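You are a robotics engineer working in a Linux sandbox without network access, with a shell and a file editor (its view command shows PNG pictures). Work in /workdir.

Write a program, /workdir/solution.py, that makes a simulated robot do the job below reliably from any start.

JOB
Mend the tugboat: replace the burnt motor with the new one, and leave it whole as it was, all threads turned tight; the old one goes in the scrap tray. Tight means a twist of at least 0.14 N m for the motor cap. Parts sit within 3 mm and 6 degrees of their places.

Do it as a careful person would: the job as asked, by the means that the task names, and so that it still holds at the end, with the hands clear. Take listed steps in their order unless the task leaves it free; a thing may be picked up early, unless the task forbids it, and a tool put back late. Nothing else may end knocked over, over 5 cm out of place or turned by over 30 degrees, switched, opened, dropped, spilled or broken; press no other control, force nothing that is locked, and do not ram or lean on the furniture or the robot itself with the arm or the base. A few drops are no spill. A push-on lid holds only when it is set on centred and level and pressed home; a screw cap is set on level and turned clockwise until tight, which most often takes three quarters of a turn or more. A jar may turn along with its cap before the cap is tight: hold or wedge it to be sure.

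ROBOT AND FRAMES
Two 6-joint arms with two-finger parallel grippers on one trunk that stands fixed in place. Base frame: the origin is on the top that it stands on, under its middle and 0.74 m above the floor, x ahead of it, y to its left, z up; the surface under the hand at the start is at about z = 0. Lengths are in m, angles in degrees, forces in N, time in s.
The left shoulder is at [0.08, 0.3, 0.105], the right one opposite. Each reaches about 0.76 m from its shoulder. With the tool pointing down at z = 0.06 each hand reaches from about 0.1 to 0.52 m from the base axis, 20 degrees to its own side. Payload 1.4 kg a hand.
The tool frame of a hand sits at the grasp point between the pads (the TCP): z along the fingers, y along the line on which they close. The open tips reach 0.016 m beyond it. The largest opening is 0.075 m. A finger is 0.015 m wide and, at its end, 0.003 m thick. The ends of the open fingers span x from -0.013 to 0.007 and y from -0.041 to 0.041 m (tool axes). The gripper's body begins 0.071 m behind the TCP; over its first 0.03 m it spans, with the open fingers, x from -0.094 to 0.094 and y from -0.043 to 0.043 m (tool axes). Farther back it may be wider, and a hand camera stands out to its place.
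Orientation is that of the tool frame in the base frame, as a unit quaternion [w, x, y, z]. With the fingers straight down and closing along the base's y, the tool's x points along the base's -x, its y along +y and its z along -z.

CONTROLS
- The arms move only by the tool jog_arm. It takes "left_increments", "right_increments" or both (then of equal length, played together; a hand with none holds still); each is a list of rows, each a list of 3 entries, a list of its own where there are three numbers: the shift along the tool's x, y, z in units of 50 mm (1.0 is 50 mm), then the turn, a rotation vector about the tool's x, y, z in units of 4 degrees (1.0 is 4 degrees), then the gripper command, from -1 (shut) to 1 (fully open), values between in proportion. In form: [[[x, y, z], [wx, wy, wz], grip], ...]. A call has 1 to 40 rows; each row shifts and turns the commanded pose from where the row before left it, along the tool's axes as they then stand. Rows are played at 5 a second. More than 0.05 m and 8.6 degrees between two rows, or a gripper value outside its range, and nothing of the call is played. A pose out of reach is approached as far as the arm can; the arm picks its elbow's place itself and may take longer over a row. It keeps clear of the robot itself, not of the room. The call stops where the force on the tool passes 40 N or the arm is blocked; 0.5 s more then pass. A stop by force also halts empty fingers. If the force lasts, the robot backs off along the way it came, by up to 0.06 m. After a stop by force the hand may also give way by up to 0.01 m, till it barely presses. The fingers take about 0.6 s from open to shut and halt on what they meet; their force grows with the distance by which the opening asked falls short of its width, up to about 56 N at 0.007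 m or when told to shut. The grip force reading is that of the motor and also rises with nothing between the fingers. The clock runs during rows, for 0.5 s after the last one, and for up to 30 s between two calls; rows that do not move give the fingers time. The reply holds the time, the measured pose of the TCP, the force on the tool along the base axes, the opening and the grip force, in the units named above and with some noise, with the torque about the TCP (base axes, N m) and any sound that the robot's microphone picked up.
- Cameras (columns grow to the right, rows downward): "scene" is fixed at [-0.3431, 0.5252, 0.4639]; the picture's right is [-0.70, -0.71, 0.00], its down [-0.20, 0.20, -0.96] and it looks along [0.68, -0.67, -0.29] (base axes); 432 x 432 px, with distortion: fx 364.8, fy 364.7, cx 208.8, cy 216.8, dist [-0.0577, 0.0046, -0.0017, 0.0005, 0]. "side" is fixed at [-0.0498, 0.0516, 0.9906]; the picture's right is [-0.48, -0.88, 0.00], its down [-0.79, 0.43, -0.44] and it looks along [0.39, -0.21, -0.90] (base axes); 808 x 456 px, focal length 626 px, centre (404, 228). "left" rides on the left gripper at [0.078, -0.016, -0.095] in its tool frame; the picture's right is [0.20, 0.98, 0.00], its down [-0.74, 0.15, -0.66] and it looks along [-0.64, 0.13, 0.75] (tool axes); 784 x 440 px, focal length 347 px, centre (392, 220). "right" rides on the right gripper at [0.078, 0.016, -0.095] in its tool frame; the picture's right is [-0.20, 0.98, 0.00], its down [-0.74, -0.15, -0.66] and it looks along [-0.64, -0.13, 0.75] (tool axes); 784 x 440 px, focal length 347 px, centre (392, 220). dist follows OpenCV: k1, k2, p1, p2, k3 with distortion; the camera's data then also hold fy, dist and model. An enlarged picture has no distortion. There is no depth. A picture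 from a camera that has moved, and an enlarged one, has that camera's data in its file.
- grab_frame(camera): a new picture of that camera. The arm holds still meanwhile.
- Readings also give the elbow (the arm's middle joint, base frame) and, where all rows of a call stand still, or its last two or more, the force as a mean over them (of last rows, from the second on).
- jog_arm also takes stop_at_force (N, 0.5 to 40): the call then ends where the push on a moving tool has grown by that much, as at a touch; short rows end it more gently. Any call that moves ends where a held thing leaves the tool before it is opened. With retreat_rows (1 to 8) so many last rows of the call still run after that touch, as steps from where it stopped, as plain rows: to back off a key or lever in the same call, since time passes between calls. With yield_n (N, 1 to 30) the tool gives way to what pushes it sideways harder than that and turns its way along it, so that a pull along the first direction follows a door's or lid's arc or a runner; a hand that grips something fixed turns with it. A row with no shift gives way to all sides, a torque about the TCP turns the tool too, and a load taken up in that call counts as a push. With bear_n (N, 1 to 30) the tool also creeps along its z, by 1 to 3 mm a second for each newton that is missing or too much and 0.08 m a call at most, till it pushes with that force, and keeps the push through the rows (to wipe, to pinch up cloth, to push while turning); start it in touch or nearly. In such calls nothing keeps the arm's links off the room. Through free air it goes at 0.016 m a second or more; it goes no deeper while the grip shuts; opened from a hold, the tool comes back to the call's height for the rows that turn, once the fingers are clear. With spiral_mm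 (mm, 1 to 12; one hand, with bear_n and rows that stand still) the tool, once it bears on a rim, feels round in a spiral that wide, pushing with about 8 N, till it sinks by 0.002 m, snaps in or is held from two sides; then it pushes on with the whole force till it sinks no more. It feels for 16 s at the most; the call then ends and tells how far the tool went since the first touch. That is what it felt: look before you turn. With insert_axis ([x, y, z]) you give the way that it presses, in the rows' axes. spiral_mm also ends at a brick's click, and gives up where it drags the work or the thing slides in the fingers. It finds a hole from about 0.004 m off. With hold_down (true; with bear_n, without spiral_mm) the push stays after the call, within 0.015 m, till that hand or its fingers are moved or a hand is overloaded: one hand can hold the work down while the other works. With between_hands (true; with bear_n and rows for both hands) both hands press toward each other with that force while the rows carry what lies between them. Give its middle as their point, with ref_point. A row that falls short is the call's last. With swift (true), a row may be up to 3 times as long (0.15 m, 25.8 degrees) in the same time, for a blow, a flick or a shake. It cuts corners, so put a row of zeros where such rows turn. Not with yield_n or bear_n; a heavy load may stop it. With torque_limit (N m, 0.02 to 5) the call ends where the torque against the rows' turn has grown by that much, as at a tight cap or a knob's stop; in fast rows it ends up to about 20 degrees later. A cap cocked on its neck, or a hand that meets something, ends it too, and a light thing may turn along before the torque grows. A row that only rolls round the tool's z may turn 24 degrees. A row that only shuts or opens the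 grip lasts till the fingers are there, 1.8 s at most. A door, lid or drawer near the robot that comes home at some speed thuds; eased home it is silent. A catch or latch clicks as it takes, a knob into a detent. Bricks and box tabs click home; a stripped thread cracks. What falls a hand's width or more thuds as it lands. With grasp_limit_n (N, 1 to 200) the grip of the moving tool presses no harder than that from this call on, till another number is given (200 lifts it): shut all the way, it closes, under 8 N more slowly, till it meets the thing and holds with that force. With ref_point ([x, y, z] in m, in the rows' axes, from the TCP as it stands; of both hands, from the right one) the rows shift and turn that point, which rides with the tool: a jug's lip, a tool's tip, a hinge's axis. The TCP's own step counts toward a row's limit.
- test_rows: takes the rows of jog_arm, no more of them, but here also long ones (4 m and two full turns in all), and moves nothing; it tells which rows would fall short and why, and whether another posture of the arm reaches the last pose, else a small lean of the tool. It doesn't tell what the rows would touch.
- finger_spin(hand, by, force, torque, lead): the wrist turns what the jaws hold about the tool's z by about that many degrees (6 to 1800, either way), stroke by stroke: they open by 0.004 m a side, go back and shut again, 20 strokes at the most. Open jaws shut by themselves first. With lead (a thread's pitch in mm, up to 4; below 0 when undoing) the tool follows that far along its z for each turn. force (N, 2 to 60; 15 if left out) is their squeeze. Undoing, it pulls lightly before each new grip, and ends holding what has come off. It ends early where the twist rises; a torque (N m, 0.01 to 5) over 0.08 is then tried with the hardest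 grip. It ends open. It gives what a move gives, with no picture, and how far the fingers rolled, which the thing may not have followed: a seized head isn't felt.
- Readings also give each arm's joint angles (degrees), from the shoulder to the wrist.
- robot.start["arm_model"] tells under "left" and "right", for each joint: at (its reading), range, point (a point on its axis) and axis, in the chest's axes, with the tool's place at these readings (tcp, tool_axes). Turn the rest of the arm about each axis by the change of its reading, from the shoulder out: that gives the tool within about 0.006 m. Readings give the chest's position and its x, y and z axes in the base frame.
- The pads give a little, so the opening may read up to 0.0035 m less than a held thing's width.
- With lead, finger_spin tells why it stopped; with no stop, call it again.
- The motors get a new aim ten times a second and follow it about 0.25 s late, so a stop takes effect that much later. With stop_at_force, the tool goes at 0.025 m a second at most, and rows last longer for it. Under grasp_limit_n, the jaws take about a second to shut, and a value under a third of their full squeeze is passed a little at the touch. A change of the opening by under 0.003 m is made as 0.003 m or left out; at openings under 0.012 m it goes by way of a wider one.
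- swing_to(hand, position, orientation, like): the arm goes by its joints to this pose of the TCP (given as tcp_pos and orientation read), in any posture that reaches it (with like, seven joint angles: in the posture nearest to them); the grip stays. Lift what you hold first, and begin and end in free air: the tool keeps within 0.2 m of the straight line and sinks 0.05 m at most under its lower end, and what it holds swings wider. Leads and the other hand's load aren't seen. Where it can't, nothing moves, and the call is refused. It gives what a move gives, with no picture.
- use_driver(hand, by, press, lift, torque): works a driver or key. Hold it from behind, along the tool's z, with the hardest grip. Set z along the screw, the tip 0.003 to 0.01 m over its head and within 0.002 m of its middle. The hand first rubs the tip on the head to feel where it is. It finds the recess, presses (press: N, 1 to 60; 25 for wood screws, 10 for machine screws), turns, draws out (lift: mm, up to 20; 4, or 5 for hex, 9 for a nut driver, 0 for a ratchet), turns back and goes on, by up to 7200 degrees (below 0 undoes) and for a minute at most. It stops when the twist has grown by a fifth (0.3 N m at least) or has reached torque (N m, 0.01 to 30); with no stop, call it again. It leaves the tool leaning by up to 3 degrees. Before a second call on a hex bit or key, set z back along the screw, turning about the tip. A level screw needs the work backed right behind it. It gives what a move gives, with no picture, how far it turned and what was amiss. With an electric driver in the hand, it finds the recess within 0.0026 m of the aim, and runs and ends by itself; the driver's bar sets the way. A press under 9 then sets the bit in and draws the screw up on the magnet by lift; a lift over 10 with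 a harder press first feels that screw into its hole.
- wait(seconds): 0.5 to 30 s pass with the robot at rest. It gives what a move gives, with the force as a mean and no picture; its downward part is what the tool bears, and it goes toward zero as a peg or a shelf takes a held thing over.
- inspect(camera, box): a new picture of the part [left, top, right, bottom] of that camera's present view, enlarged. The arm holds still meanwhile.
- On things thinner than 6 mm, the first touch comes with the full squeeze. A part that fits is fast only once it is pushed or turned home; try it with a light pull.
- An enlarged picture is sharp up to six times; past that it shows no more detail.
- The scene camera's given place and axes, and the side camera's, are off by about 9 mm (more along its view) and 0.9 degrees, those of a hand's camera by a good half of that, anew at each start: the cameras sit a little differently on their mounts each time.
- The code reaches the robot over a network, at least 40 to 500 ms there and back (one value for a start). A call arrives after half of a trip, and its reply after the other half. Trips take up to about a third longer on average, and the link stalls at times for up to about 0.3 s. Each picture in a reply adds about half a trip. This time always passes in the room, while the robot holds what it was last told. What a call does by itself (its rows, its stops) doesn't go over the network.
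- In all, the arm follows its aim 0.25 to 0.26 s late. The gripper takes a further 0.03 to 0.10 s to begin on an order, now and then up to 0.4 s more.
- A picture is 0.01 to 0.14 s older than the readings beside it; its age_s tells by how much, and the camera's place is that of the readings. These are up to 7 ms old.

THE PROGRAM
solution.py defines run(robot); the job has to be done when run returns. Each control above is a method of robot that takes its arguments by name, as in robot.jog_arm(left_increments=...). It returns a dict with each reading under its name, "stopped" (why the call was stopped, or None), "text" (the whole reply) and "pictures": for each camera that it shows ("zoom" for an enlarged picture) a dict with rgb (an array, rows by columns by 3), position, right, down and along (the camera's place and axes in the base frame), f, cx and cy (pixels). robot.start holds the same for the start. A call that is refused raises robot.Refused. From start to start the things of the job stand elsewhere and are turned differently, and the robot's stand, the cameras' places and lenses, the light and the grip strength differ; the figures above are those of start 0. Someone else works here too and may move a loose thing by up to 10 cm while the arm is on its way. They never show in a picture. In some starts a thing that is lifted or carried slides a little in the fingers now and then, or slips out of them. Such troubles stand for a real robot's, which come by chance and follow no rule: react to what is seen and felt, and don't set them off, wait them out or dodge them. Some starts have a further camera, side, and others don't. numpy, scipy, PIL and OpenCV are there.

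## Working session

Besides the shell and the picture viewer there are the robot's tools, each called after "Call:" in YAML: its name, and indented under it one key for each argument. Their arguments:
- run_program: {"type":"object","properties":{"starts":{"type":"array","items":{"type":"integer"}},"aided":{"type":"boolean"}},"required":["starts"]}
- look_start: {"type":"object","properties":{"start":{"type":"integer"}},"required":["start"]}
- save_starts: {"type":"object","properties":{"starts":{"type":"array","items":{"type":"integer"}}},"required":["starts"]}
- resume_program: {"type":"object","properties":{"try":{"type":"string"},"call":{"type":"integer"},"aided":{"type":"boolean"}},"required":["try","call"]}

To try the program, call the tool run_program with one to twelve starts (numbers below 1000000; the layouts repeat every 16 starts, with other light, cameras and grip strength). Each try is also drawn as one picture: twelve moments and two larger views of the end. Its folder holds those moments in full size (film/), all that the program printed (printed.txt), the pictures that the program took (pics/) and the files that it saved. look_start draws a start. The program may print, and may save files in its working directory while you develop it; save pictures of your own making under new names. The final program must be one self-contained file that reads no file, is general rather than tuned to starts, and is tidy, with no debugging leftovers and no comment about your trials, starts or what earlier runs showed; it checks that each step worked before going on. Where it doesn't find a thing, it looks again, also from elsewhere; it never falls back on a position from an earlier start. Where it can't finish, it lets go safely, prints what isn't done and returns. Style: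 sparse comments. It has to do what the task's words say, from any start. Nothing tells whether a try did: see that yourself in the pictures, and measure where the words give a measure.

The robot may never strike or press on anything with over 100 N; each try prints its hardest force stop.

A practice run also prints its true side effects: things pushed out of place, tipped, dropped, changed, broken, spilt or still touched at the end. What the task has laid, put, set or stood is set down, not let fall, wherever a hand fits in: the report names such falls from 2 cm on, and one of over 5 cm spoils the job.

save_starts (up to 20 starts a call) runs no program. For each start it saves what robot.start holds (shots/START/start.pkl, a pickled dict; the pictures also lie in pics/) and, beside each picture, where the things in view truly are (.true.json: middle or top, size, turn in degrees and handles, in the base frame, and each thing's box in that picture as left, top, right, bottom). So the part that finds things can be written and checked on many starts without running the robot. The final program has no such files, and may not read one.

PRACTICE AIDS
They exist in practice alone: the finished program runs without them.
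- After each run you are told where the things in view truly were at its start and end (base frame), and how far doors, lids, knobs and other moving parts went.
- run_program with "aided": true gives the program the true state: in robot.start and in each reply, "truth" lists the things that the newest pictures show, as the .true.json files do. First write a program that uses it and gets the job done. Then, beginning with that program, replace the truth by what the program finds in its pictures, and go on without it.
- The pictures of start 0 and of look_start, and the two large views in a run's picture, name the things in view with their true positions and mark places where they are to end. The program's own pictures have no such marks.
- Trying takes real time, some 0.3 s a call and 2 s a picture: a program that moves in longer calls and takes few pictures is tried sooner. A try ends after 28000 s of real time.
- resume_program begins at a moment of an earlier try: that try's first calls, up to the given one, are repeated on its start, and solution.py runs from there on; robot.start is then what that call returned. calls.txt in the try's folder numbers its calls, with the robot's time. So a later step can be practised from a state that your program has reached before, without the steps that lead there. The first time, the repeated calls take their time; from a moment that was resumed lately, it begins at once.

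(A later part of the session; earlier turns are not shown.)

```bash
cd /workdir; sed -n 761,1600p solution.py | head -c 29000
```

```text
        self.things = [self.boat, self.tray, self.cabin, self.cap, self.old, self.new]
        self.doubt = np.diag(np.square((self.OFFSETS + [self.DRIFT] * 6) * 2 + [0] * 12))
        self.chart, self.fixtures, self.clutter = Chart(), [], []

    def bodies(self, *but):
        known = [(s, t.T) for t in self.things if t not in but and t.local is not None for s in t.bulk]
        return known + [(s, self.boat.T @ T) for s, T in self.fixtures]

    def picture(self, arm, thing=None, T=None):
        """A picture from the hand, enlarged round a small thing (at its pose or at T)."""
        half = 392
        if thing not in (None, self.boat):
            P = apply(inv(arm.camera) @ (thing.T if T is None else T), thing.middle)
            half = float(np.clip(347 * (1.9 * thing.radius + 0.02) / max(P[2], 0.05), 66, 392))
        if half > 250:
            reply = self.robot.grab_frame(camera=arm.side)
        else:
            size = np.array([half, half * 440 / 784])
            middle = np.clip(P[:2] / P[2] * 347 + [392, 220], size, [784, 440] - size)
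            reply = self.robot.inspect(camera=arm.side, box=np.r_[middle - size, middle + size].tolist())
        picture = next(iter(reply['pictures'].values()))
        self.wander(arm)
        view = View(np.float32(picture['rgb']) * arm.gain, picture['f'], np.array([picture['cx'], picture['cy']]) - 0.5)
        return self.blocked(view, arm, thing)

    def blocked(self, view, arm, *but):
        if self.boat in but and self.boat.model is not self.boat.hull:
            but += (self.cabin,)
        view.blocks = [(s, inv(arm.eye)) for s in hand_model(arm.width, 1.0)]
        view.blocks += [(s, inv(arm.camera) @ T) for s, T in self.bodies(*but)]
        return view

    def wander(self, arm):
        """The passing offsets fade as the posture changes."""
        kept = np.exp(-norm((arm.q - arm.looked_from) * [1, 1, 1, 1, 1, 0.3]) / 40)
        i = 12 * self.arms.index(arm) + np.arange(6, 12)
        self.doubt[i] *= kept
        self.doubt[:, i] *= kept
        self.doubt[i, i] += self.DRIFT ** 2 * (1 - kept ** 2) + 0.1 ** 2
        arm.drift, arm.looked_from = arm.drift * kept, arm.q

    def calibrate(self, arm, view):
        """Finds the camera's mount from the open fingers, and its exposure from the brightest things."""
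        arm.glimpses.append(view.img)
        gain = np.float32(0.85 / np.percentile(view.img, 90, axis=(0, 1)))
        fingers = View(np.max(arm.glimpses, 0) * gain, view.f, view.c)
        spread = np.diag([0.005 ** 2] * 3 + [0.006 ** 2] * 3)
        fit = Fit(fingers, hand_model(arm.width), inv(arm.eye), spread, STEEL, inv(arm.eye), (20, 16, 12, 8, 5, 3, 2))
        if fit.share > 0.5:
            arm.eye, arm.gain, arm.glimpses = inv(fit.T), arm.gain * gain, []
        return View(view.img * gain, view.f, view.c)

    @staticmethod
    def refine(view, thing, guess, spread):
        """Fits a thing's model, from coarse to fine, searching as far as the spread calls for."""
        scale = view.f / max(apply(guess, thing.middle)[2], 0.05)
        coarse, start = view.shrunk(scale * thing.grain), guess
        J = jacobian(lambda x: twist(guess, x) @ shift(*thing.middle), 6)[:3]
        reach = min(2.2 * np.sqrt(np.linalg.eigvalsh(J @ spread @ J.T)[-1]), 0.04) * scale * coarse.f / view.f
        if reach > 5:
            start = slide(coarse, thing.model, guess, thing.ground, min(reach, 44))[1]
        fit = Fit(coarse, thing.model, guess, spread, thing.ground, start, (6, 4, 3))
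        return Fit(view.shrunk(scale * thing.grain / 2), thing.model, guess, spread, thing.ground, fit.T, (4, 3, 2))

    def sight(self, arm, view, thing, T, loose=0.0):
        """Fits a thing that rests within about loose of T. The fit's accept() makes it known."""
        first, slot = 12 * self.arms.index(arm), 24 if thing is self.boat else 30
        doubt, mine = self.doubt.copy(), slice(slot, slot + 6)
        if loose:
            level = 1e-4 if thing is self.boat else 0.001
            doubt[mine] = doubt[:, mine] = 0
            spin = 1e-4 if thing.round and abs(T[2, 2]) > 0.9 else min(25 * loose, 0.2)
            doubt[mine, mine] = np.diag(np.square([loose, loose, level, 8 * level, 8 * level, spin]))
        q = arm.q + arm.bias + arm.drift
        pick = np.zeros((12, 36))
        pick[:6, first:first + 12], pick[6:, mine] = np.tile(np.eye(6), 2), np.eye(6)

        def moved(x):
            return pose(rotv(x[9:]) @ T[:3, :3], T[:3, 3] + x[6:9])

        def seen(x):
            return inv(arm.chain.fk(q + x[:6]) @ arm.eye) @ moved(x)

        def accept():
            gain, x = doubt @ J.T @ np.linalg.inv(spread), np.zeros(36)
            for _ in range(3):
                x += gain @ untwist(seen(pick @ x), fit.T)
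            self.doubt = doubt - gain @ (spread - fit.spread) @ gain.T
            self.doubt = (self.doubt + self.doubt.T) / 2
            for other, (bias, drift) in zip(self.arms, x[:24].reshape(2, 2, 6)):
                other.bias, other.drift = other.bias + bias, other.drift + drift
            if self.boat.local is not None:
                change = pose(rotv(x[27:30]), self.boat.T[:3, 3] + x[24:27]) @ pose(p=-self.boat.T[:3, 3])
                for other in self.things:
                    if other.on is None and other.local is not None:
                        other.local = change @ other.local
            thing.put(moved(pick @ x))
            arm.sightings += thing is self.boat

        J = jacobian(seen, 12) @ pick
        spread = J @ doubt @ J.T
        fit = self.refine(view, thing, seen(np.zeros(12)), spread)
        fit.accept = accept
        return fit

    def see(self, arm, thing, loose=0.0, view=None):
        """Looks at a resting thing where it is thought to be; tells whether it is there."""
        view = self.blocked(view, arm, thing) if view else self.picture(arm, thing)
        fit = self.sight(arm, view, thing, thing.T, loose)
        if fit.share < 0.5 or fit.count < (40 if arm.sightings else 150):
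            return False
        fit.accept()
        return True

    def see_boat_anew(self, arm):
        """Doubts the arm's offsets afresh, so that the look searches more widely."""
        i = 12 * self.arms.index(arm) + np.arange(6)
        self.doubt[i, i] += np.square(self.OFFSETS)
        return self.see(arm, self.boat)

    def shifted(self, arm, view, part, T, pivot, sigma):
        """Fits a part that may have moved from T by about sigma, along and about the pivot's axes."""
        J = jacobian(lambda x: twist(pivot, x) @ inv(pivot) @ T, 6) * sigma
        return self.refine(view, part, inv(arm.camera) @ T, J @ J.T)

    def measure(self, arm, part, view=None):
        """Measures how a part sits in the hand or on the boat; tells whether it is there."""
        view = self.blocked(view, arm, part) if view else self.picture(arm, part)
        held = part.on is arm
        pivot = arm.T if held else part.T
        sigma = self.IN_HAND if held else self.IN_SEAT if part.straight else self.ASKEW
        fit = self.shifted(arm, view, part, part.T, pivot, sigma)
        if held and fit.share < 0.55:
            turned = arm.T @ pose(ry(np.arange(-36, 37, 12))) @ part.local
            fits = [self.shifted(arm, view, part, T, pivot, sigma * [2, 1, 2, 1, 1, 1]) for T in turned]
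            fit = max([fit] + [f for f in fits if f.share > 0.6], key=lambda f: f.share)
        if fit.share > 0.55 and fit.count >= 30:
            part.put(arm.camera @ fit.T, part.on)
        return fit.share > 0.4 and (held or fit.whole)

    @staticmethod
    def matches(view, camera, thing, poses, reach):
        """Resting poses shifted onto the picture's edges, each with its score, the best first."""
        found = []
        for T in poses:
            score, turned = slide(view, thing.model, inv(camera) @ T, thing.ground, reach)
            middle, ray = apply(T, thing.middle), apply(camera @ turned, thing.middle) - camera[:3, 3]
            found.append((score, pose(p=camera[:3, 3] + ray * (middle[2] - camera[2, 3]) / ray[2] - middle) @ T))
        return sorted(found, key=lambda f: -f[0])

    def search_seat(self, arm, part):
        """Looks for a part that has fallen back onto its seat, straight or askew; tells whether it was found."""
        seat, middle = self.boat.T @ part.seat, shift(*part.middle)
        turns = [rz(a) @ ry(tilt) for a in range(0, 360, 30) for tilt in (20, 45, 75)] if part.round else rz([-20, 20])
        poses = [seat, *(seat @ shift(z=part.rim) @ middle @ pose(np.r_[[np.eye(3)], turns]) @ inv(middle))]
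        view = self.picture(arm, part, seat)
        coarse = view.shrunk(view.f / norm(arm.camera[:3, 3] - seat[:3, 3]) * part.grain * 1.5)
        slid = [slide(coarse, part.model, inv(arm.camera) @ T, ANY, 16) for T in poses]
        poses = poses[:2] + [arm.camera @ T for _, T in sorted(slid, key=lambda s: -s[0])[:6]]
        fit = max((self.shifted(arm, view, part, T, T @ middle, self.ASKEW) for T in poses), key=lambda f: f.share * f.whole)
        if fit.whole and fit.share > 0.62 and fit.count > 40:
            part.put(arm.camera @ fit.T, self.boat)
        return part.local is not None

    def search(self, arm, view, thing):
        """Looks for a thing anywhere on the table in a picture; tells whether it was found."""
        camera, view = arm.camera, self.blocked(view, arm, thing, self.tray if thing is self.old else None)
        size, marks, found = 0.024 * view.f / camera[2, 3], apply(thing.rests, thing.mark), []
        for uv in small_blobs(view, size) if thing.hue is None else coloured_blobs(view, size, thing.hue):
            ray = camera[:3, :3] @ view.rays(uv)
            places = camera[:3, 3] + ray * (marks[:, 2:] - camera[2, 3]) / min(ray[2], -0.2)
            near = self.boat.local is None or norm(places[0] - self.boat.place) < 0.42
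            free = all(norm(places[0] - np.array(a)) > 0.75 * radius for a, _, radius in GUARDED)
            if near and free and norm(places[0]) < 0.65 and len(found) < 10:
                places[:, 2] += Tray.FLOOR * self.tray.contains(places[0])
                found.append(self.matches(view, camera, thing, pose(p=places - marks) @ thing.rests, 0.7 * size))
        found.sort(key=lambda f: -f[0][0])
        for tries in found[:3]:
            close = view
            if thing is not self.boat:
                close = self.picture(arm, thing, tries[0][1])
                coarse = close.shrunk(close.f / camera[2, 3] * thing.grain * 1.5)
                tries = self.matches(coarse, arm.camera, thing, [T for _, T in tries], 14)
            fit = max((self.sight(arm, close, thing, T, 0.02) for _, T in tries[:4]), key=lambda f: f.share)
            share, count = 0.62 if thing in (self.cap, self.old) else 0.7, 150 if thing is self.boat else 45
            if fit.share > share and fit.count > count and thing.resembles(close, fit.T):
                fit.accept()
                return True
        return False


class Chart:
    """The mat as the pictures show it, on a grid in the boat's frame."""
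    CELL = 0.002

    def __init__(self):
        self.x, self.y = np.meshgrid(np.arange(-0.3, 0.3, self.CELL), np.arange(-0.2, 0.22, self.CELL))
        self.points = np.stack([self.x, self.y, 0 * self.x], -1)
        self.seen, self.bare = np.zeros((2,) + self.x.shape, bool)

    def add(self, view, T):
        uv = view.pixels(apply(T, self.points))
        seen = view.inside(uv) & (view.sample(uv, view.hidden(3)) == 0)
        near = seen & (abs(self.x) < 0.15) & (abs(self.y + 0.02) < 0.09)
        if near.sum() > 500:
            colour = np.log(view.sample(uv) + 0.02)
            colour = (colour - np.median(colour[near], 0)) @ OPPONENT
            self.seen |= seen
            self.bare |= seen & (abs(colour[..., 0]) < 0.6) & (norm(colour[..., 1:], axis=-1) < 0.13)

    def shows(self, place):
        return self.seen[norm(self.points - place, axis=-1) < 0.06].mean() > 0.6

    def leaflets(self):
        """The leaflet stands where the mat ends behind the boat. The room on both sides is kept clear too."""
        strip = (self.y > 0.06) & (abs(self.x) < 0.22) & self.seen
        worth, best = np.where(self.bare[strip], 1, -4), (0, 0, 0.085)
        for yaw in range(-15, 16):
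            depth = (self.points[strip] @ rz(yaw))[:, 1]
            sums, feet = np.histogram(depth, 160, (0.02, 0.18), weights=worth)
            best = max(best, (sums.cumsum().max(), yaw, max(feet[sums.cumsum().argmax() + 1], 0.08)))
        T = pose(rz(best[1])) @ shift(y=best[2])
        bare = cv2.erode(self.bare.astype(np.uint8), np.ones((7, 7), np.uint8)) > 0
        beyond = apply(inv(T), self.points[bare])
        beyond = beyond[beyond[:, 1] > 0.005, 0]
        left, right = beyond[beyond < -0.04].max(initial=-0.4), beyond[beyond > 0.04].min(initial=0.4)
        return [(leaflet_model(1000 * left, 1000 * right), T), (leaflet_model(-900, -370), shift(y=0.12)),
                (leaflet_model(370, 900), shift(y=0.12)), (Solid(box(500, 900, -900, 900, 0, 900)), np.eye(4))]

    def clutter(self, boat, known):
        """Low bodies for what lies on the mat besides the known things."""
        mask = self.seen & ~self.bare & (abs(self.x) < 0.23) & (abs(self.y + 0.035) < 0.11)
        for thing in known:
            mask &= norm(self.points - apply(inv(boat.T), thing.place), axis=-1) > thing.radius + 0.004
        mask = cv2.morphologyEx(mask.astype(np.uint8), cv2.MORPH_OPEN, np.ones((7, 7), np.uint8))
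        outlines, _ = cv2.findContours(mask, cv2.RETR_EXTERNAL, cv2.CHAIN_APPROX_SIMPLE)
        corners = [(cv2.boxPoints(cv2.minAreaRect(o)) * self.CELL + self.points[0, 0, :2]) * 1000 for o in outlines]
        return [(Solid(prism(c, 0, 14)), np.eye(4)) for c in corners]

    def spots(self):
        """Places on the mat, and how far it is bare round each."""
        closed = cv2.morphologyEx(self.bare.astype(np.uint8), cv2.MORPH_CLOSE, np.ones((3, 3), np.uint8))
        room = cv2.distanceTransform(closed, cv2.DIST_L2, 5) * self.CELL
        return self.points[::5, ::5].reshape(-1, 3), room[::5, ::5].ravel()


# Planning

def off_segment(P, a, b):
    d = np.subtract(b, a)
    along = np.clip(((P - a) * d).sum(-1, keepdims=True) / (d * d).sum(-1, keepdims=True), 0, 1)
    return norm(P - a - along * d, axis=-1)


def joint_line(a, b):
    """Joint angles from a to b, one for each row."""
    return np.linspace(a, b, int(np.max(abs(b - a) / [3, 3, 4, 6, 7, 8])) + 2)[1:]


class Planner(Sight):
    """Chooses arms, grasps, places and ways that keep clear of everything known."""
    PARK = np.array([0, -30, 105, 82, 90, 0])

    def __init__(self, robot):
        super().__init__(robot)
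        self.busy, self.dice = None, np.random.default_rng(0)

    def gaps(self, arm, q, width, *but):
        """Room round each ball of the hand and each corner of its load, in each posture."""
        balls = hand_balls(width, arm.eye)
        balls[:, 3] += 0.0005 + 0.03 * norm(balls[:, :3], axis=1)
        if arm.load and arm.load not in but:
            balls = np.r_[balls, np.pad(apply(arm.load.local, arm.load.corners), ((0, 0), (0, 1)))]
        bones = arm.chain.bones(q)[:, :, None]
        P = np.concatenate([apply(arm.fk(q), balls[:, :3]), bones[:, 2]], 1)
        other = self.arms[arm is self.arms[0]]
        idle = other.posture(self.PARK) if other is self.busy else other.q
        limbs = [other.chain.base, *other.chain.bones(idle), other.fk(idle)[:3, 3]]
        rods = TRUNK + [(arm.chain.base, bones[:, 0], 0.045), (bones[:, 0], bones[:, 1], 0.04)]
        guarded = GUARDED + [(a, b, 0.095) for a, b in zip(limbs, limbs[1:])]
        room = P[..., 2]
        for a, b, radius in rods:
            room = np.minimum(room, off_segment(P, a, b) - radius)
        for solid, T in self.bodies(arm.load, *but):
            normals, offsets = solid.placed(T)
            room = np.minimum(room, np.max([P @ n + d for n, d in zip(normals, offsets)], 0))
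        radii = np.r_[balls[:, 3], 0.05]
        guard = np.min([off_segment(P, a, b) - radius for a, b, radius in guarded], 0) - radii
        return np.minimum(room - radii, np.maximum(guard, 0.1 * guard))

    def costs(self, arm, part, poses, grasps):
        """How awkward each grasp is for each pose of a part; infinite where it cannot be done."""
        G = poses[:, None] @ grasps
        cost, ok = np.full(G.shape[:2], np.inf), abs(G[..., 2, 1]) < 0.12
        q = arm.ik(shift(z=np.array([0, part.rise]))[:, None] @ G[ok])
        room = arm.chain.room(q).min(0)
        ok[ok], q, room = room > 2.5, q[:, room > 2.5], room[room > 2.5]
        gaps = np.minimum(*[self.gaps(arm, at, part.opening, part) for at in q])
        awkward = 6 / room + np.maximum(55 - q[0, :, 2], 0) / 25 + np.maximum(abs(q[0, :, 0]) - 50, 0) / 15 + 1 + G[ok][:, 2, 2]
        awkward += sum(3 * np.exp(-(norm(q[0] - at, axis=-1) / 25) ** 2) for at in arm.barred)
        tight = 0.25 * np.exp(-gaps / 0.007).sum(-1) + 4000 * np.maximum(-gaps.min(-1), 0)
        cost[ok] = np.where(gaps.min(-1) > -0.002, awkward + tight, np.inf)
        return cost + part.drawbacks(grasps, arm.eye)

    def ease(self, arm, part, poses):
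        """Like costs, for the best of the poses that look alike."""
        cost = self.costs(arm, part, part.alike(poses), part.grasps)
        return cost.reshape(len(poses), -1, len(part.grasps)).min(1)

    def spots(self, part, rests, count):
        """Resting poses on bare mat, away from the well and the other things, the best first."""
        places, room = self.chart.spots()
        places = apply(self.boat.T, places) * [1, 1, 0]
        others = [t for t in self.things if t is not part and t.local is not None and t.on is None]
        worth = sum(np.minimum(norm(places - t.place * [1, 1, 0], axis=1), 0.16 if t in (self.boat, self.new) else 0.12)
                    for t in others)
        for thing in others:
            room = np.minimum(room, thing.clearance(places))
        room = room - norm(part.corners[:, :2], axis=1).max()
        worth = (worth + 4 * np.minimum(room, 0.02)) * (room > 0.003)
        chosen = []
        for i in np.argsort(-worth):
            if worth[i] > 0 and len(chosen) < count and all(norm(places[i] - places[j]) > 0.04 for j in chosen):
                chosen.append(i)
        if not chosen:
            raise Trouble(f'there is no room for the {part.name}')
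        poses = (pose(p=places[chosen])[:, None] @ rests).reshape(-1, 4, 4)
        return poses, np.repeat(25 * (worth.max() - worth[chosen]), len(rests))

    def choose(self, part, targets, extra):
        """The arm and tool pose that take a part to one of the targets most easily. If none can,
        the part first goes to a place from which another grasp can; that place is then the target."""
        arms = [arm for arm in self.arms if arm.sightings]
        here = part.alike(part.T[None])
        take = np.array([self.costs(arm, part, here, part.grasps) + 0.3 * (arm is not self.busy) for arm in arms])
        give = np.array([(self.ease(arm, part, targets) + extra[:, None]).min(0, initial=np.inf) for arm in arms])
        total = take + give[:, None]
        if total.min() > 7:
            stops, detour = self.spots(part, part.rests, 10)
            ease = np.array([self.ease(arm, part, stops) for arm in arms])
            detour = detour + (ease + give[:, None]).min((0, 2)) + 3 + 3 * (stops[:, 2, 2] > 0.5)
            relay = take + (ease + detour[:, None]).min(1, initial=np.inf)[:, None]
            if relay.min() < total.min():
                total, targets, extra = relay, stops, detour
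        if total.min() == np.inf:
            raise Mishap(f'no grasp was found for the {part.name}')
        a, spin, grasp = np.unravel_index(total.argmin(), total.shape)
        return arms[a], here[spin] @ part.grasps[grasp], targets, extra

    def target(self, arm, targets, extra):
        """The pose, among the targets, in which the held part is set down most easily."""
        part = arm.load
        poses, grasp = part.alike(targets), inv(part.local)
        cost = self.costs(arm, part, poses, grasp[None])[:, 0] + np.repeat(extra, len(poses) // len(targets))
        cost += np.nan_to_num(abs(arm.ik(poses @ grasp) - arm.q).max(-1)) / 150
        return poses[cost.argmin()] if cost.min() < np.inf else None

    def stroke(self):
        """The arm, grasp and run of angles that turn the cap most easily."""
        angles, best = np.arange(0, 720, 5), (np.inf,)
        for arm in [arm for arm in self.arms if arm.sightings]:
            cost = self.costs(arm, self.cap, self.boat.T @ pose(rz(angles[:72])) @ Cap.seat, self.cap.grasps[:7])
            for grasp, column in zip(self.cap.grasps, np.tile(cost.T, 2)):
                for n in range(5, 41):
                    means = np.lib.stride_tricks.sliding_window_view(column, n).mean(1)
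                    i = means.argmin()
                    total = means[i] + 120 / n + 0.3 * (arm is not self.busy)
                    if total < best[0]:
                        best = total, arm, grasp, angles[i:i + n]
        if best[0] == np.inf:
            raise Trouble('the cap is out of reach')
        return best[1:]

    def lookout(self, arm, place):
        """How poorly the best of many high postures shows a place, and that posture."""
        q = arm.posture(self.dice.uniform([-25, -40, 70, 50, 40, -115], [50, 10, 115, 90, 140, 115], (8000, 6)))
        camera = arm.fk(q) @ arm.eye
        P, ray = apply(inv(camera), place), place - camera[:, :3, 3]
        off = norm(P[:, :2] / np.maximum(P[:, 2:], 0.01) - [0, -0.27], axis=1) + abs(q - arm.q).max(1) / 1000
        off += 0.3 * norm(ray[:, :2], axis=1) / abs(ray[:, 2]) + np.maximum(0.3 + ray[:, 2], 0) * 3
        best = np.argsort(off + 9 * (arm.chain.room(q) < 3))[:100]
        off = off[best] + 9 * (self.gaps(arm, q[best], arm.width).min(-1) < 0.03)
        return off.min(), q[best[off.argmin()]]

    def route(self, arm, goal, strays=0):
        """Joint angles that lead to the goal, by way of raised or folded postures where need be."""
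        nodes = [arm.q, goal]
        for q in nodes[:2] + [(arm.q + goal) / 2]:
            near = [q + np.r_[0, k * (self.PARK - q)[1:4], 0, 0] for k in (0.3, 0.6, 1)]
            near += [q - [0, lift, 0, 0, 0, 0] for lift in (6, 13, 25) if q[1] - lift > -50]
            near += [*arm.ik(shift(z=[0.03, 0.07]) @ arm.fk(q))]
            near += [*self.dice.normal(q - [0, 8, 0, 0, 0, 0], [10, 10, 10, 20, 20, 25], (strays, 6))]
            nodes += [at for at in near if arm.chain.room(at) > 2 and self.gaps(arm, at[None], arm.width).min() > 0.008]
        floor = min(self.gaps(arm, np.array(nodes[:2]), arm.width).min() - 0.002, 0.004)
        cost = np.zeros((len(nodes),) * 2)
        for i, j in zip(*np.triu_indices(len(nodes), 1)):
            gaps = self.gaps(arm, joint_line(nodes[i], nodes[j]), arm.width).min(-1)
            cost[i, j] = (gaps.min() > floor) * (2 + (1 + 12 * np.maximum(1 - gaps / 0.03, 0) ** 2).sum())
            if j == 1 and gaps.min() > 0.025:
                break
        towards, i, path = shortest_path(cost, directed=False, indices=1, return_predecessors=True)[1], 0, []
        if towards[0] < 0 and strays:
            raise Mishap('no clear way was found')
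        if towards[0] < 0:
            return self.route(arm, goal, 12)
        while i != 1:
            path, i = path + list(joint_line(nodes[i], nodes[towards[i]])), towards[i]
        return path


# Moving and finding

class Worker(Planner):
    """Moves the arms, finds things, and takes and sets down parts."""
    ROUND_BOAT = [(0, -0.12, 0), (0.18, -0.05, 0), (-0.18, -0.05, 0), (0, 0.07, 0), (0.15, -0.24, 0), (-0.15, -0.24, 0),
                  (0.3, 0, 0), (-0.3, 0, 0)]

    def go(self, arm, goal):
        if self.busy not in (None, arm):
            self.go(self.busy, self.busy.posture(self.PARK))
        self.busy = arm
        if arm.chain.room(goal) < 0:
            raise Mishap('a pose is out of reach')
        arm.follow(self.route(arm, goal))

    def scan(self, arm, q):
        """Looks from a high posture for the boat, the free mat and whatever is missing."""
        try:
            self.go(arm, q)
        except Mishap as mishap:
            return print(f'A look was left out: {mishap}.')
        view = self.picture(arm)
        if arm.glimpses:
            view = self.calibrate(arm, view)
        if arm.glimpses:
            return
        first = self.boat.local is None
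        if (self.search(arm, view, self.boat) if first else self.see(arm, self.boat, view=view)) and not arm.load:
            for part in (self.old, self.cap, self.cabin) * first:
                part.put(self.boat.T @ part.seat, self.boat)
            self.fixtures = []
            self.chart.add(self.blocked(view, arm), inv(arm.camera) @ self.boat.T)
            self.fixtures = self.chart.leaflets() + self.clutter
        for thing in self.things:
            if thing.local is None and arm.sightings and not self.search(arm, view, thing):
                if thing.last is not None and norm((thing.last - self.boat.place)[:2]) < 0.06:
                    self.search_seat(arm, thing)

    def survey(self):
        for arm in self.arms:
            arm.glimpses.append(self.picture(arm).img)
            arm.follow(joint_line(arm.q, arm.posture(self.PARK)))
            arm.glimpses.append(self.picture(arm).img)
        for swivel in (6, 28, 45):
            for arm in self.arms:
                if arm.glimpses or self.boat.local is None:
                    self.scan(arm, arm.posture([swivel, -20, 104, 81, 46, 106]))
        if self.boat.local is None:
            raise Trouble('the boat was not found')
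        for arm in self.arms[::-1] * 2:
            if arm.sightings < 2:
                self.look(self.boat.place * [1, 1, 0], [arm])
        for place in self.ROUND_BOAT[:3]:
            if not self.chart.shows(place):
                self.look(apply(self.boat.T, place))
        self.find(self.tray)
        self.find(self.new)
        self.clutter = self.chart.clutter(self.boat, [self.tray, self.new])
        self.fixtures = self.chart.leaflets() + self.clutter

    def look(self, place, arms=None):
        """Scans from the best lookout of any hand that is free to go there."""
        arms = arms or ([self.busy] if self.busy.load else [arm for arm in self.arms if arm.sightings])
        views = [self.lookout(arm, place) for arm in arms]
        best = np.argmin([off + 0.1 * (arm is not self.busy) for arm, (off, _) in zip(arms, views)])
        if views[best][0] < 1:
            self.scan(arms[best], views[best][1])

    def find(self, thing):
        """Looks for a missing thing where it last was, then all round the boat."""
        places = ([] if thing.last is None else [thing.last * [1, 1, 0]]) + list(apply(self.boat.T, self.ROUND_BOAT))
        for place in places * 2:
            if thing.local is None:
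                self.look(place)
        if thing.local is None:
            raise Trouble(f'the {thing.name} was not found')

    def watch(self, arm, thing, loose=0.003):
        """Looks at a thing from close by, and stops the step if it is not where it was."""
        before = thing.T
        if thing.on is not None and not (self.see(arm, self.boat) or self.see_boat_anew(arm)):
            raise Mishap('the boat could not be made out')
        there = self.see(arm, thing, loose) if thing.on is None else self.measure(arm, thing)
        if not there and thing.on is not arm:
            thing.lose()
        if not there or thing.on is None and np.greater(gap(before, thing.T), (0.015, 12)).any():
            raise Mishap(f'the {thing.name} is not where it was')

    def check_room(self, arm, part, tool):
        if self.gaps(arm, arm.ik(tool)[None], part.opening, part).min() < -0.004:
            raise Mishap(f'the hand has no room at the {part.name}')

    def steer(self, arm, thing, tool, tolerance, tries=10):
        """Brings the tool to the pose tool(), which each look at the thing corrects."""
        for limit in tolerance * 1.08 ** np.arange(tries):
            self.check_room(arm, thing, tool())
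            arm.land(tool())
            if gap(arm.T, tool())[0] > (0.005 if arm.force[2] > 7 else 0.016):
                raise Mishap('something is in the way')
            self.watch(arm, thing)
            miss = (tool() @ inv(arm.T) - np.eye(4)) @ np.r_[thing.place, 1]
            if norm(miss[:3] * [1, 1, 0.7]) < limit and gap(arm.T, tool())[1] < 1000 * limit + 0.5:
                break

    def reach(self, arm, part, grasp):
        """Brings the open fingers down round a part."""
        def tool(height):
            return lambda: shift(z=height) @ self.upright(part) @ grasp

        arm.fingers(part.opening)
        self.go(arm, arm.ik(tool(part.rise)()))
        self.watch(arm, part, 0.012)
        if self.tray.contains(part.place):
            self.see(arm, self.t
```

```bash
cd /workdir; grep -n "def reach" solution.py; sed -n '/def reach/,$p' solution.py
```

```text
1275:    def reach(self, arm, part, grasp):
    def reach(self, arm, part, grasp):
        """Brings the open fingers down round a part."""
        def tool(height):
            return lambda: shift(z=height) @ self.upright(part) @ grasp

        arm.fingers(part.opening)
        self.go(arm, arm.ik(tool(part.rise)()))
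        self.watch(arm, part, 0.012)
        if self.tray.contains(part.place):
            self.see(arm, self.tray, 0.008)
        self.steer(arm, part, tool(part.rise - 0.012), 0.003, 3)
        self.steer(arm, part, tool(0), 0.0014)

    def upright(self, part):
        """A part's pose; over its seat, without the little lean and sinking that measuring it leaves."""
        if part.on is not self.boat or not part.straight:
            return part.T
        return self.boat.T @ shift(z=max(-part.height, 0)) @ pose(rz(heading(part.local[:3, 0])), part.local[:3, 3])

    def clasp(self, arm, part):
        arm.fingers(0, part.force)
        if not -0.006 < arm.width - part.width(arm.T) < 0.002:
            self.let_go(arm, part)
            raise Mishap(f'the fingers missed the {part.name}')

    def lift(self, arm, part, grasp):
        above = shift(z=part.rise) @ self.upright(part) @ grasp
        arm.load, part.on, part.local, part.retakes, self.boat.model = part, arm, inv(grasp), 0, self.boat.hull
        arm.line(above, 0.006, free=False)
        if abs(arm.T[2, 3] - above[2, 3]) > 0.015:
            self.let_go(arm, part, self.boat)
            raise Mishap(f'the {part.name} did not come up')

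    def let_go(self, arm, part, on=None):
        """The arm stops pushing first, or the hand would jump as the fingers open."""
        if arm.load:
            arm.send([arm.q], 1)
            arm.load = None
            part.put(part.T, on)
        arm.fingers(part.opening)
        self.raise_hand(arm, part.rise)

    @staticmethod
    def raise_hand(arm, height):
        path = arm.ik(between(arm.T, shift(z=height) @ arm.T, 0.008)[1:])
        arm.follow(path[np.cumprod(arm.chain.room(path) > -1) > 0])

    def set_down(self, arm, T, tray=None):
        """Lowers the held part until it bears on the table or the tray, and checks that it stays."""
        part = arm.load
        self.go(arm, arm.ik(shift(z=part.rise) @ T @ inv(part.local)))
        if tray:
            within = inv(tray.T) @ T
            self.watch(arm, tray, 0.012)
            T = tray.T @ within
        else:
            self.see(arm, self.boat)
        self.measure(arm, part)
        arm.line(shift(z=0.007) @ T @ inv(part.local))
        for depth in (0.005, 0.01, 0.015):
            arm.line(shift(z=-depth) @ T @ inv(part.local), 0.004, free=False)
            if part.T[2, 3] - T[2, 3] + depth > 0.0035:
                break
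        T = pose(T[:3, :3], [*part.T[:2, 3], T[2, 3]])
        self.let_go(arm, part)
        part.put(T)
        self.watch(arm, part, 0.005)


# The job

class Job(Worker):
    snapped = False

    def insert(self, arm, T):
        """Lowers the held part into its seat. Where it lands on the rim, the next try aims off by that much;
        where it catches in the mouth, it gets a straight push."""
        part, seat, trim = arm.load, inv(self.boat.T) @ T, np.zeros(2)

        def tool(height, offset=(0, 0)):
            return lambda: self.boat.T @ shift(*offset, height) @ seat @ inv(part.local)

        self.go(arm, arm.ik(tool(part.rise)()))
        self.watch(arm, part)
        self.steer(arm, part, tool(part.rise - 0.008), 0.003, 3)
        self.steer(arm, part, tool(part.rim + 0.004), 0.002, 2)
        inside = part.rim - 0.0026
        for attempt in range(12):
            self.check_room(arm, part, tool(0)())
            if part.height > part.rim - 0.0007 or attempt:
                arm.land(tool(part.rim - 0.004, trim + self.dice.normal(0, 0.0001 * attempt, 2))(), free=False)
                self.watch(arm, part)
            miss = apply(inv(self.boat.T), part.T[:3, 3])[:2]
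            if inside < part.height < part.rim - 0.0005:
                arm.send([arm.bearing(arm.q, force) for force in (3, 5, 7, 9)], 2)
                self.watch(arm, part)
            if part.height < inside:
                arm.line(shift(z=min(part.sunk - 0.006 - part.height, -0.002)) @ arm.T, 0.004, free=False)
                self.watch(arm, part)
                if part.height < max(part.sunk, part.rim - 0.004):
                    break
            trim = trim - np.clip(miss, -0.003, 0.003) * max(0.3, 0.7 / (attempt + 1))
        else:
            raise Mishap(f'the {part.name} would not go in')
        if part is self.cabin:
            self.snap(arm)
        self.let_go(arm, part, self.boat)
        part.local = seat @ shift(z=min(part.height, part.sunk))
        self.watch(arm, part)
        if not self.holds(self.boat, part):
            raise Mishap(f'the {part.name} is not in its seat')

    def snap(self, arm):
        """Presses the cabin until it is heard to snap home."""
        q, arm.heard = arm.q, ''
        for force in range(14, 44, 4):
            stopped = arm.send([arm.bearing(q, force)], 2)
            if 'snap' in arm.heard or stopped or norm(arm.force) > 33:
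                break
        self.snapped = 'snap' in arm.heard
        if not self.snapped:
            raise Mishap('the cabin did not snap home')

    def holds(self, where, part):
        """Whether a part is in the boat, in the tray, or (for None) on the table."""
        if where is self.boat:
            return part.on is where and part.straight and part.height < part.sunk and (part is not self.cabin or self.snapped)
        return part.on is None and (where is None or where.contains(part.place))

    def targets(self, part, where):
        if where is None:
            return self.spots(part, UPRIGHT if part.round else SPINS, 10)
        self.find(where)
        poses = part.seat[None] if where is self.boat else shift(z=Tray.FLOOR) @ part.rests
        return where.T @ poses, 1 - poses[:, 2, 2]

    def carry(self, part, where):
        """Takes a part one leg of the way to where it belongs; tells whether it was there already.
        One that has fallen into its place is taken up again and set down, if the fingers can get at it."""
        if self.holds(where, part) and not (where and part.retakes):
            return True
        arm, part.retakes = part.on, max(part.retakes - 1, 0)
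        final = targets, extra = self.targets(part, where)
        if arm not in self.arms:
            arm, tool, targets, extra = self.choose(part, *final)
            grasp = inv(part.T) @ tool
            self.reach(arm, part, grasp)
            self.clasp(arm, part)
            self.lift(arm, part, grasp)
        T = self.target(arm, targets, extra) if self.measure(arm, part) else None
        if T is None:
            self.put_aside(arm)
        elif targets is final[0] and where is self.boat:
            self.insert(arm, T)
        else:
            self.set_down(arm, T, where if targets is final[0] else None)
        return False

    def put_aside(self, arm):
        T = self.target(arm, *self.spots(arm.load, arm.load.rests, 10))
        if T is None:
            raise Trouble(f'no place was found for the {arm.load.name}')
        self.set_down(arm, T)

    def turn(self, sense):
        """Turns the cap stroke by stroke: off (1) until it can be lifted, or on (-1) until it stops
        and the fingers slide round it, which takes well over the twist that is asked. Tells whether it is down."""
        cap, (arm, grasp, angles) = self.cap, self.stroke()
        angles = angles[::sense]
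        climb = (angles - angles[0]) / 360 * cap.PITCH

        def tool(angle, height):
            return self.boat.T @ pose(rz(angle), shift(z=height)[..., :3, 3]) @ cap.seat @ grasp

        cap.local, hard = pose(rz(angles[0]), cap.local[:3, 3]), 0
        self.reach(arm, cap, grasp)
        for _ in range(int(1.6 * cap.THREAD / abs(climb[-1])) + 2):
            height = np.clip(cap.height, 0, cap.THREAD)
            self.clasp(arm, cap)
            for piece in np.array_split(np.arange(len(angles)), 1 if sense > 0 else len(angles) // 7 + 1):
                arm.follow(arm.ik(tool(angles[piece], height + climb[piece] + 0.002 * sense)), free=False)
                angle, end = angles[piece[-1]], np.clip(height + climb[piece[-1]], 0, cap.THREAD)
                hard = hard + 1 + (arm.torque[2] > 0.45) if sense < 0 and arm.torque[2] > 0.3 else 0
                if hard > 1:
                    break
            if sense > 0 and end > cap.THREAD - 0.0015:
                arm.line(tool(angle, end + 0.011), 0.004, free=False)
                rose = arm.T[2, 3] - tool(angle, end)[2, 3]
                if rose > 0.005:
                    cap.local = pose(rz(angle)) @ cap.seat @ shift(z=end)
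                    self.lift(arm, cap, grasp)
                    return False
            cap.local = pose(rz(angles[0])) @ cap.seat @ shift(z=end)
            if hard > 1:
                self.let_go(arm, cap)
                self.watch(arm, cap)
                return cap.height < 0.003
            arm.line(tool(angle, end), free=False)
            arm.fingers(cap.opening)
            arm.follow(arm.ik(tool(angles[::-2], end)))
            self.steer(arm, cap, lambda: tool(angles[0], np.clip(cap.height, 0, cap.THREAD)), 0.0014)
        raise Mishap('the cap did not come off' if sense > 0 else 'the cap did not get tight')

    def take_cap_off(self):
        if self.cap.on is self.boat and self.cap.straight:
            self.turn(1)
        return self.carry(self.cap, None)

    def screw_cap_on(self):
        """A cap that jams on its way down is taken off, to be set on anew."""
        return self.carry(self.cap, self.boat) and (self.turn(-1) or self.turn(1))

    def persist(self, part, action):
        """Repeats an action, finding its part again where need be, until it tells that it is done."""
        for _ in range(20):
            try:
                self.find(part)
                if action():
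                    return
            except Mishap as mishap:
                print(f'Trying again: {mishap}.')
                self.busy.barred.append(self.busy.q)
                if not self.busy.load:
                    self.busy.fingers(part.opening)
                self.raise_hand(self.busy, part.rise)
        raise Trouble(f'the {part.name} gave too much trouble')

    def bring(self, part, where):
        self.persist(part, lambda: self.carry(part, where))

    def leave(self):
        """Sets down what is still held and takes the hand away."""
        if self.busy and self.busy.load:
            self.put_aside(self.busy)
        if self.busy:
            self.go(self.busy, self.busy.posture(self.PARK))

    def steps(self):
        return [('find the boat, the tray and the new motor', self.survey),
                ('take the cabin off', lambda: self.bring(self.cabin, None)),
                ('take the cap off', lambda: self.persist(self.cap, self.take_cap_off)),
                ('put the burnt motor in the tray', lambda: self.bring(self.old, self.tray)),
                ('put the new motor in', lambda: self.bring(self.new, self.boat)),
                ('screw the cap on tight', lambda: self.persist(self.cap, self.screw_cap_on)),
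                ('put the cabin back', lambda: self.bring(self.cabin, self.boat))]


def run(robot):
    job = Job(robot)
    left = job.steps()
    try:
        while left:
            left[0][1]()
            left.pop(0)
        print('The tugboat is mended.')
    except Exception as trouble:
        print(f'Stopped: {trouble}. Not done: ' + '; '.join(name for name, _ in left) + '.')
    try:
        job.leave()
    except Exception as trouble:
        print(f'The hands could not be taken away: {trouble}.')
```

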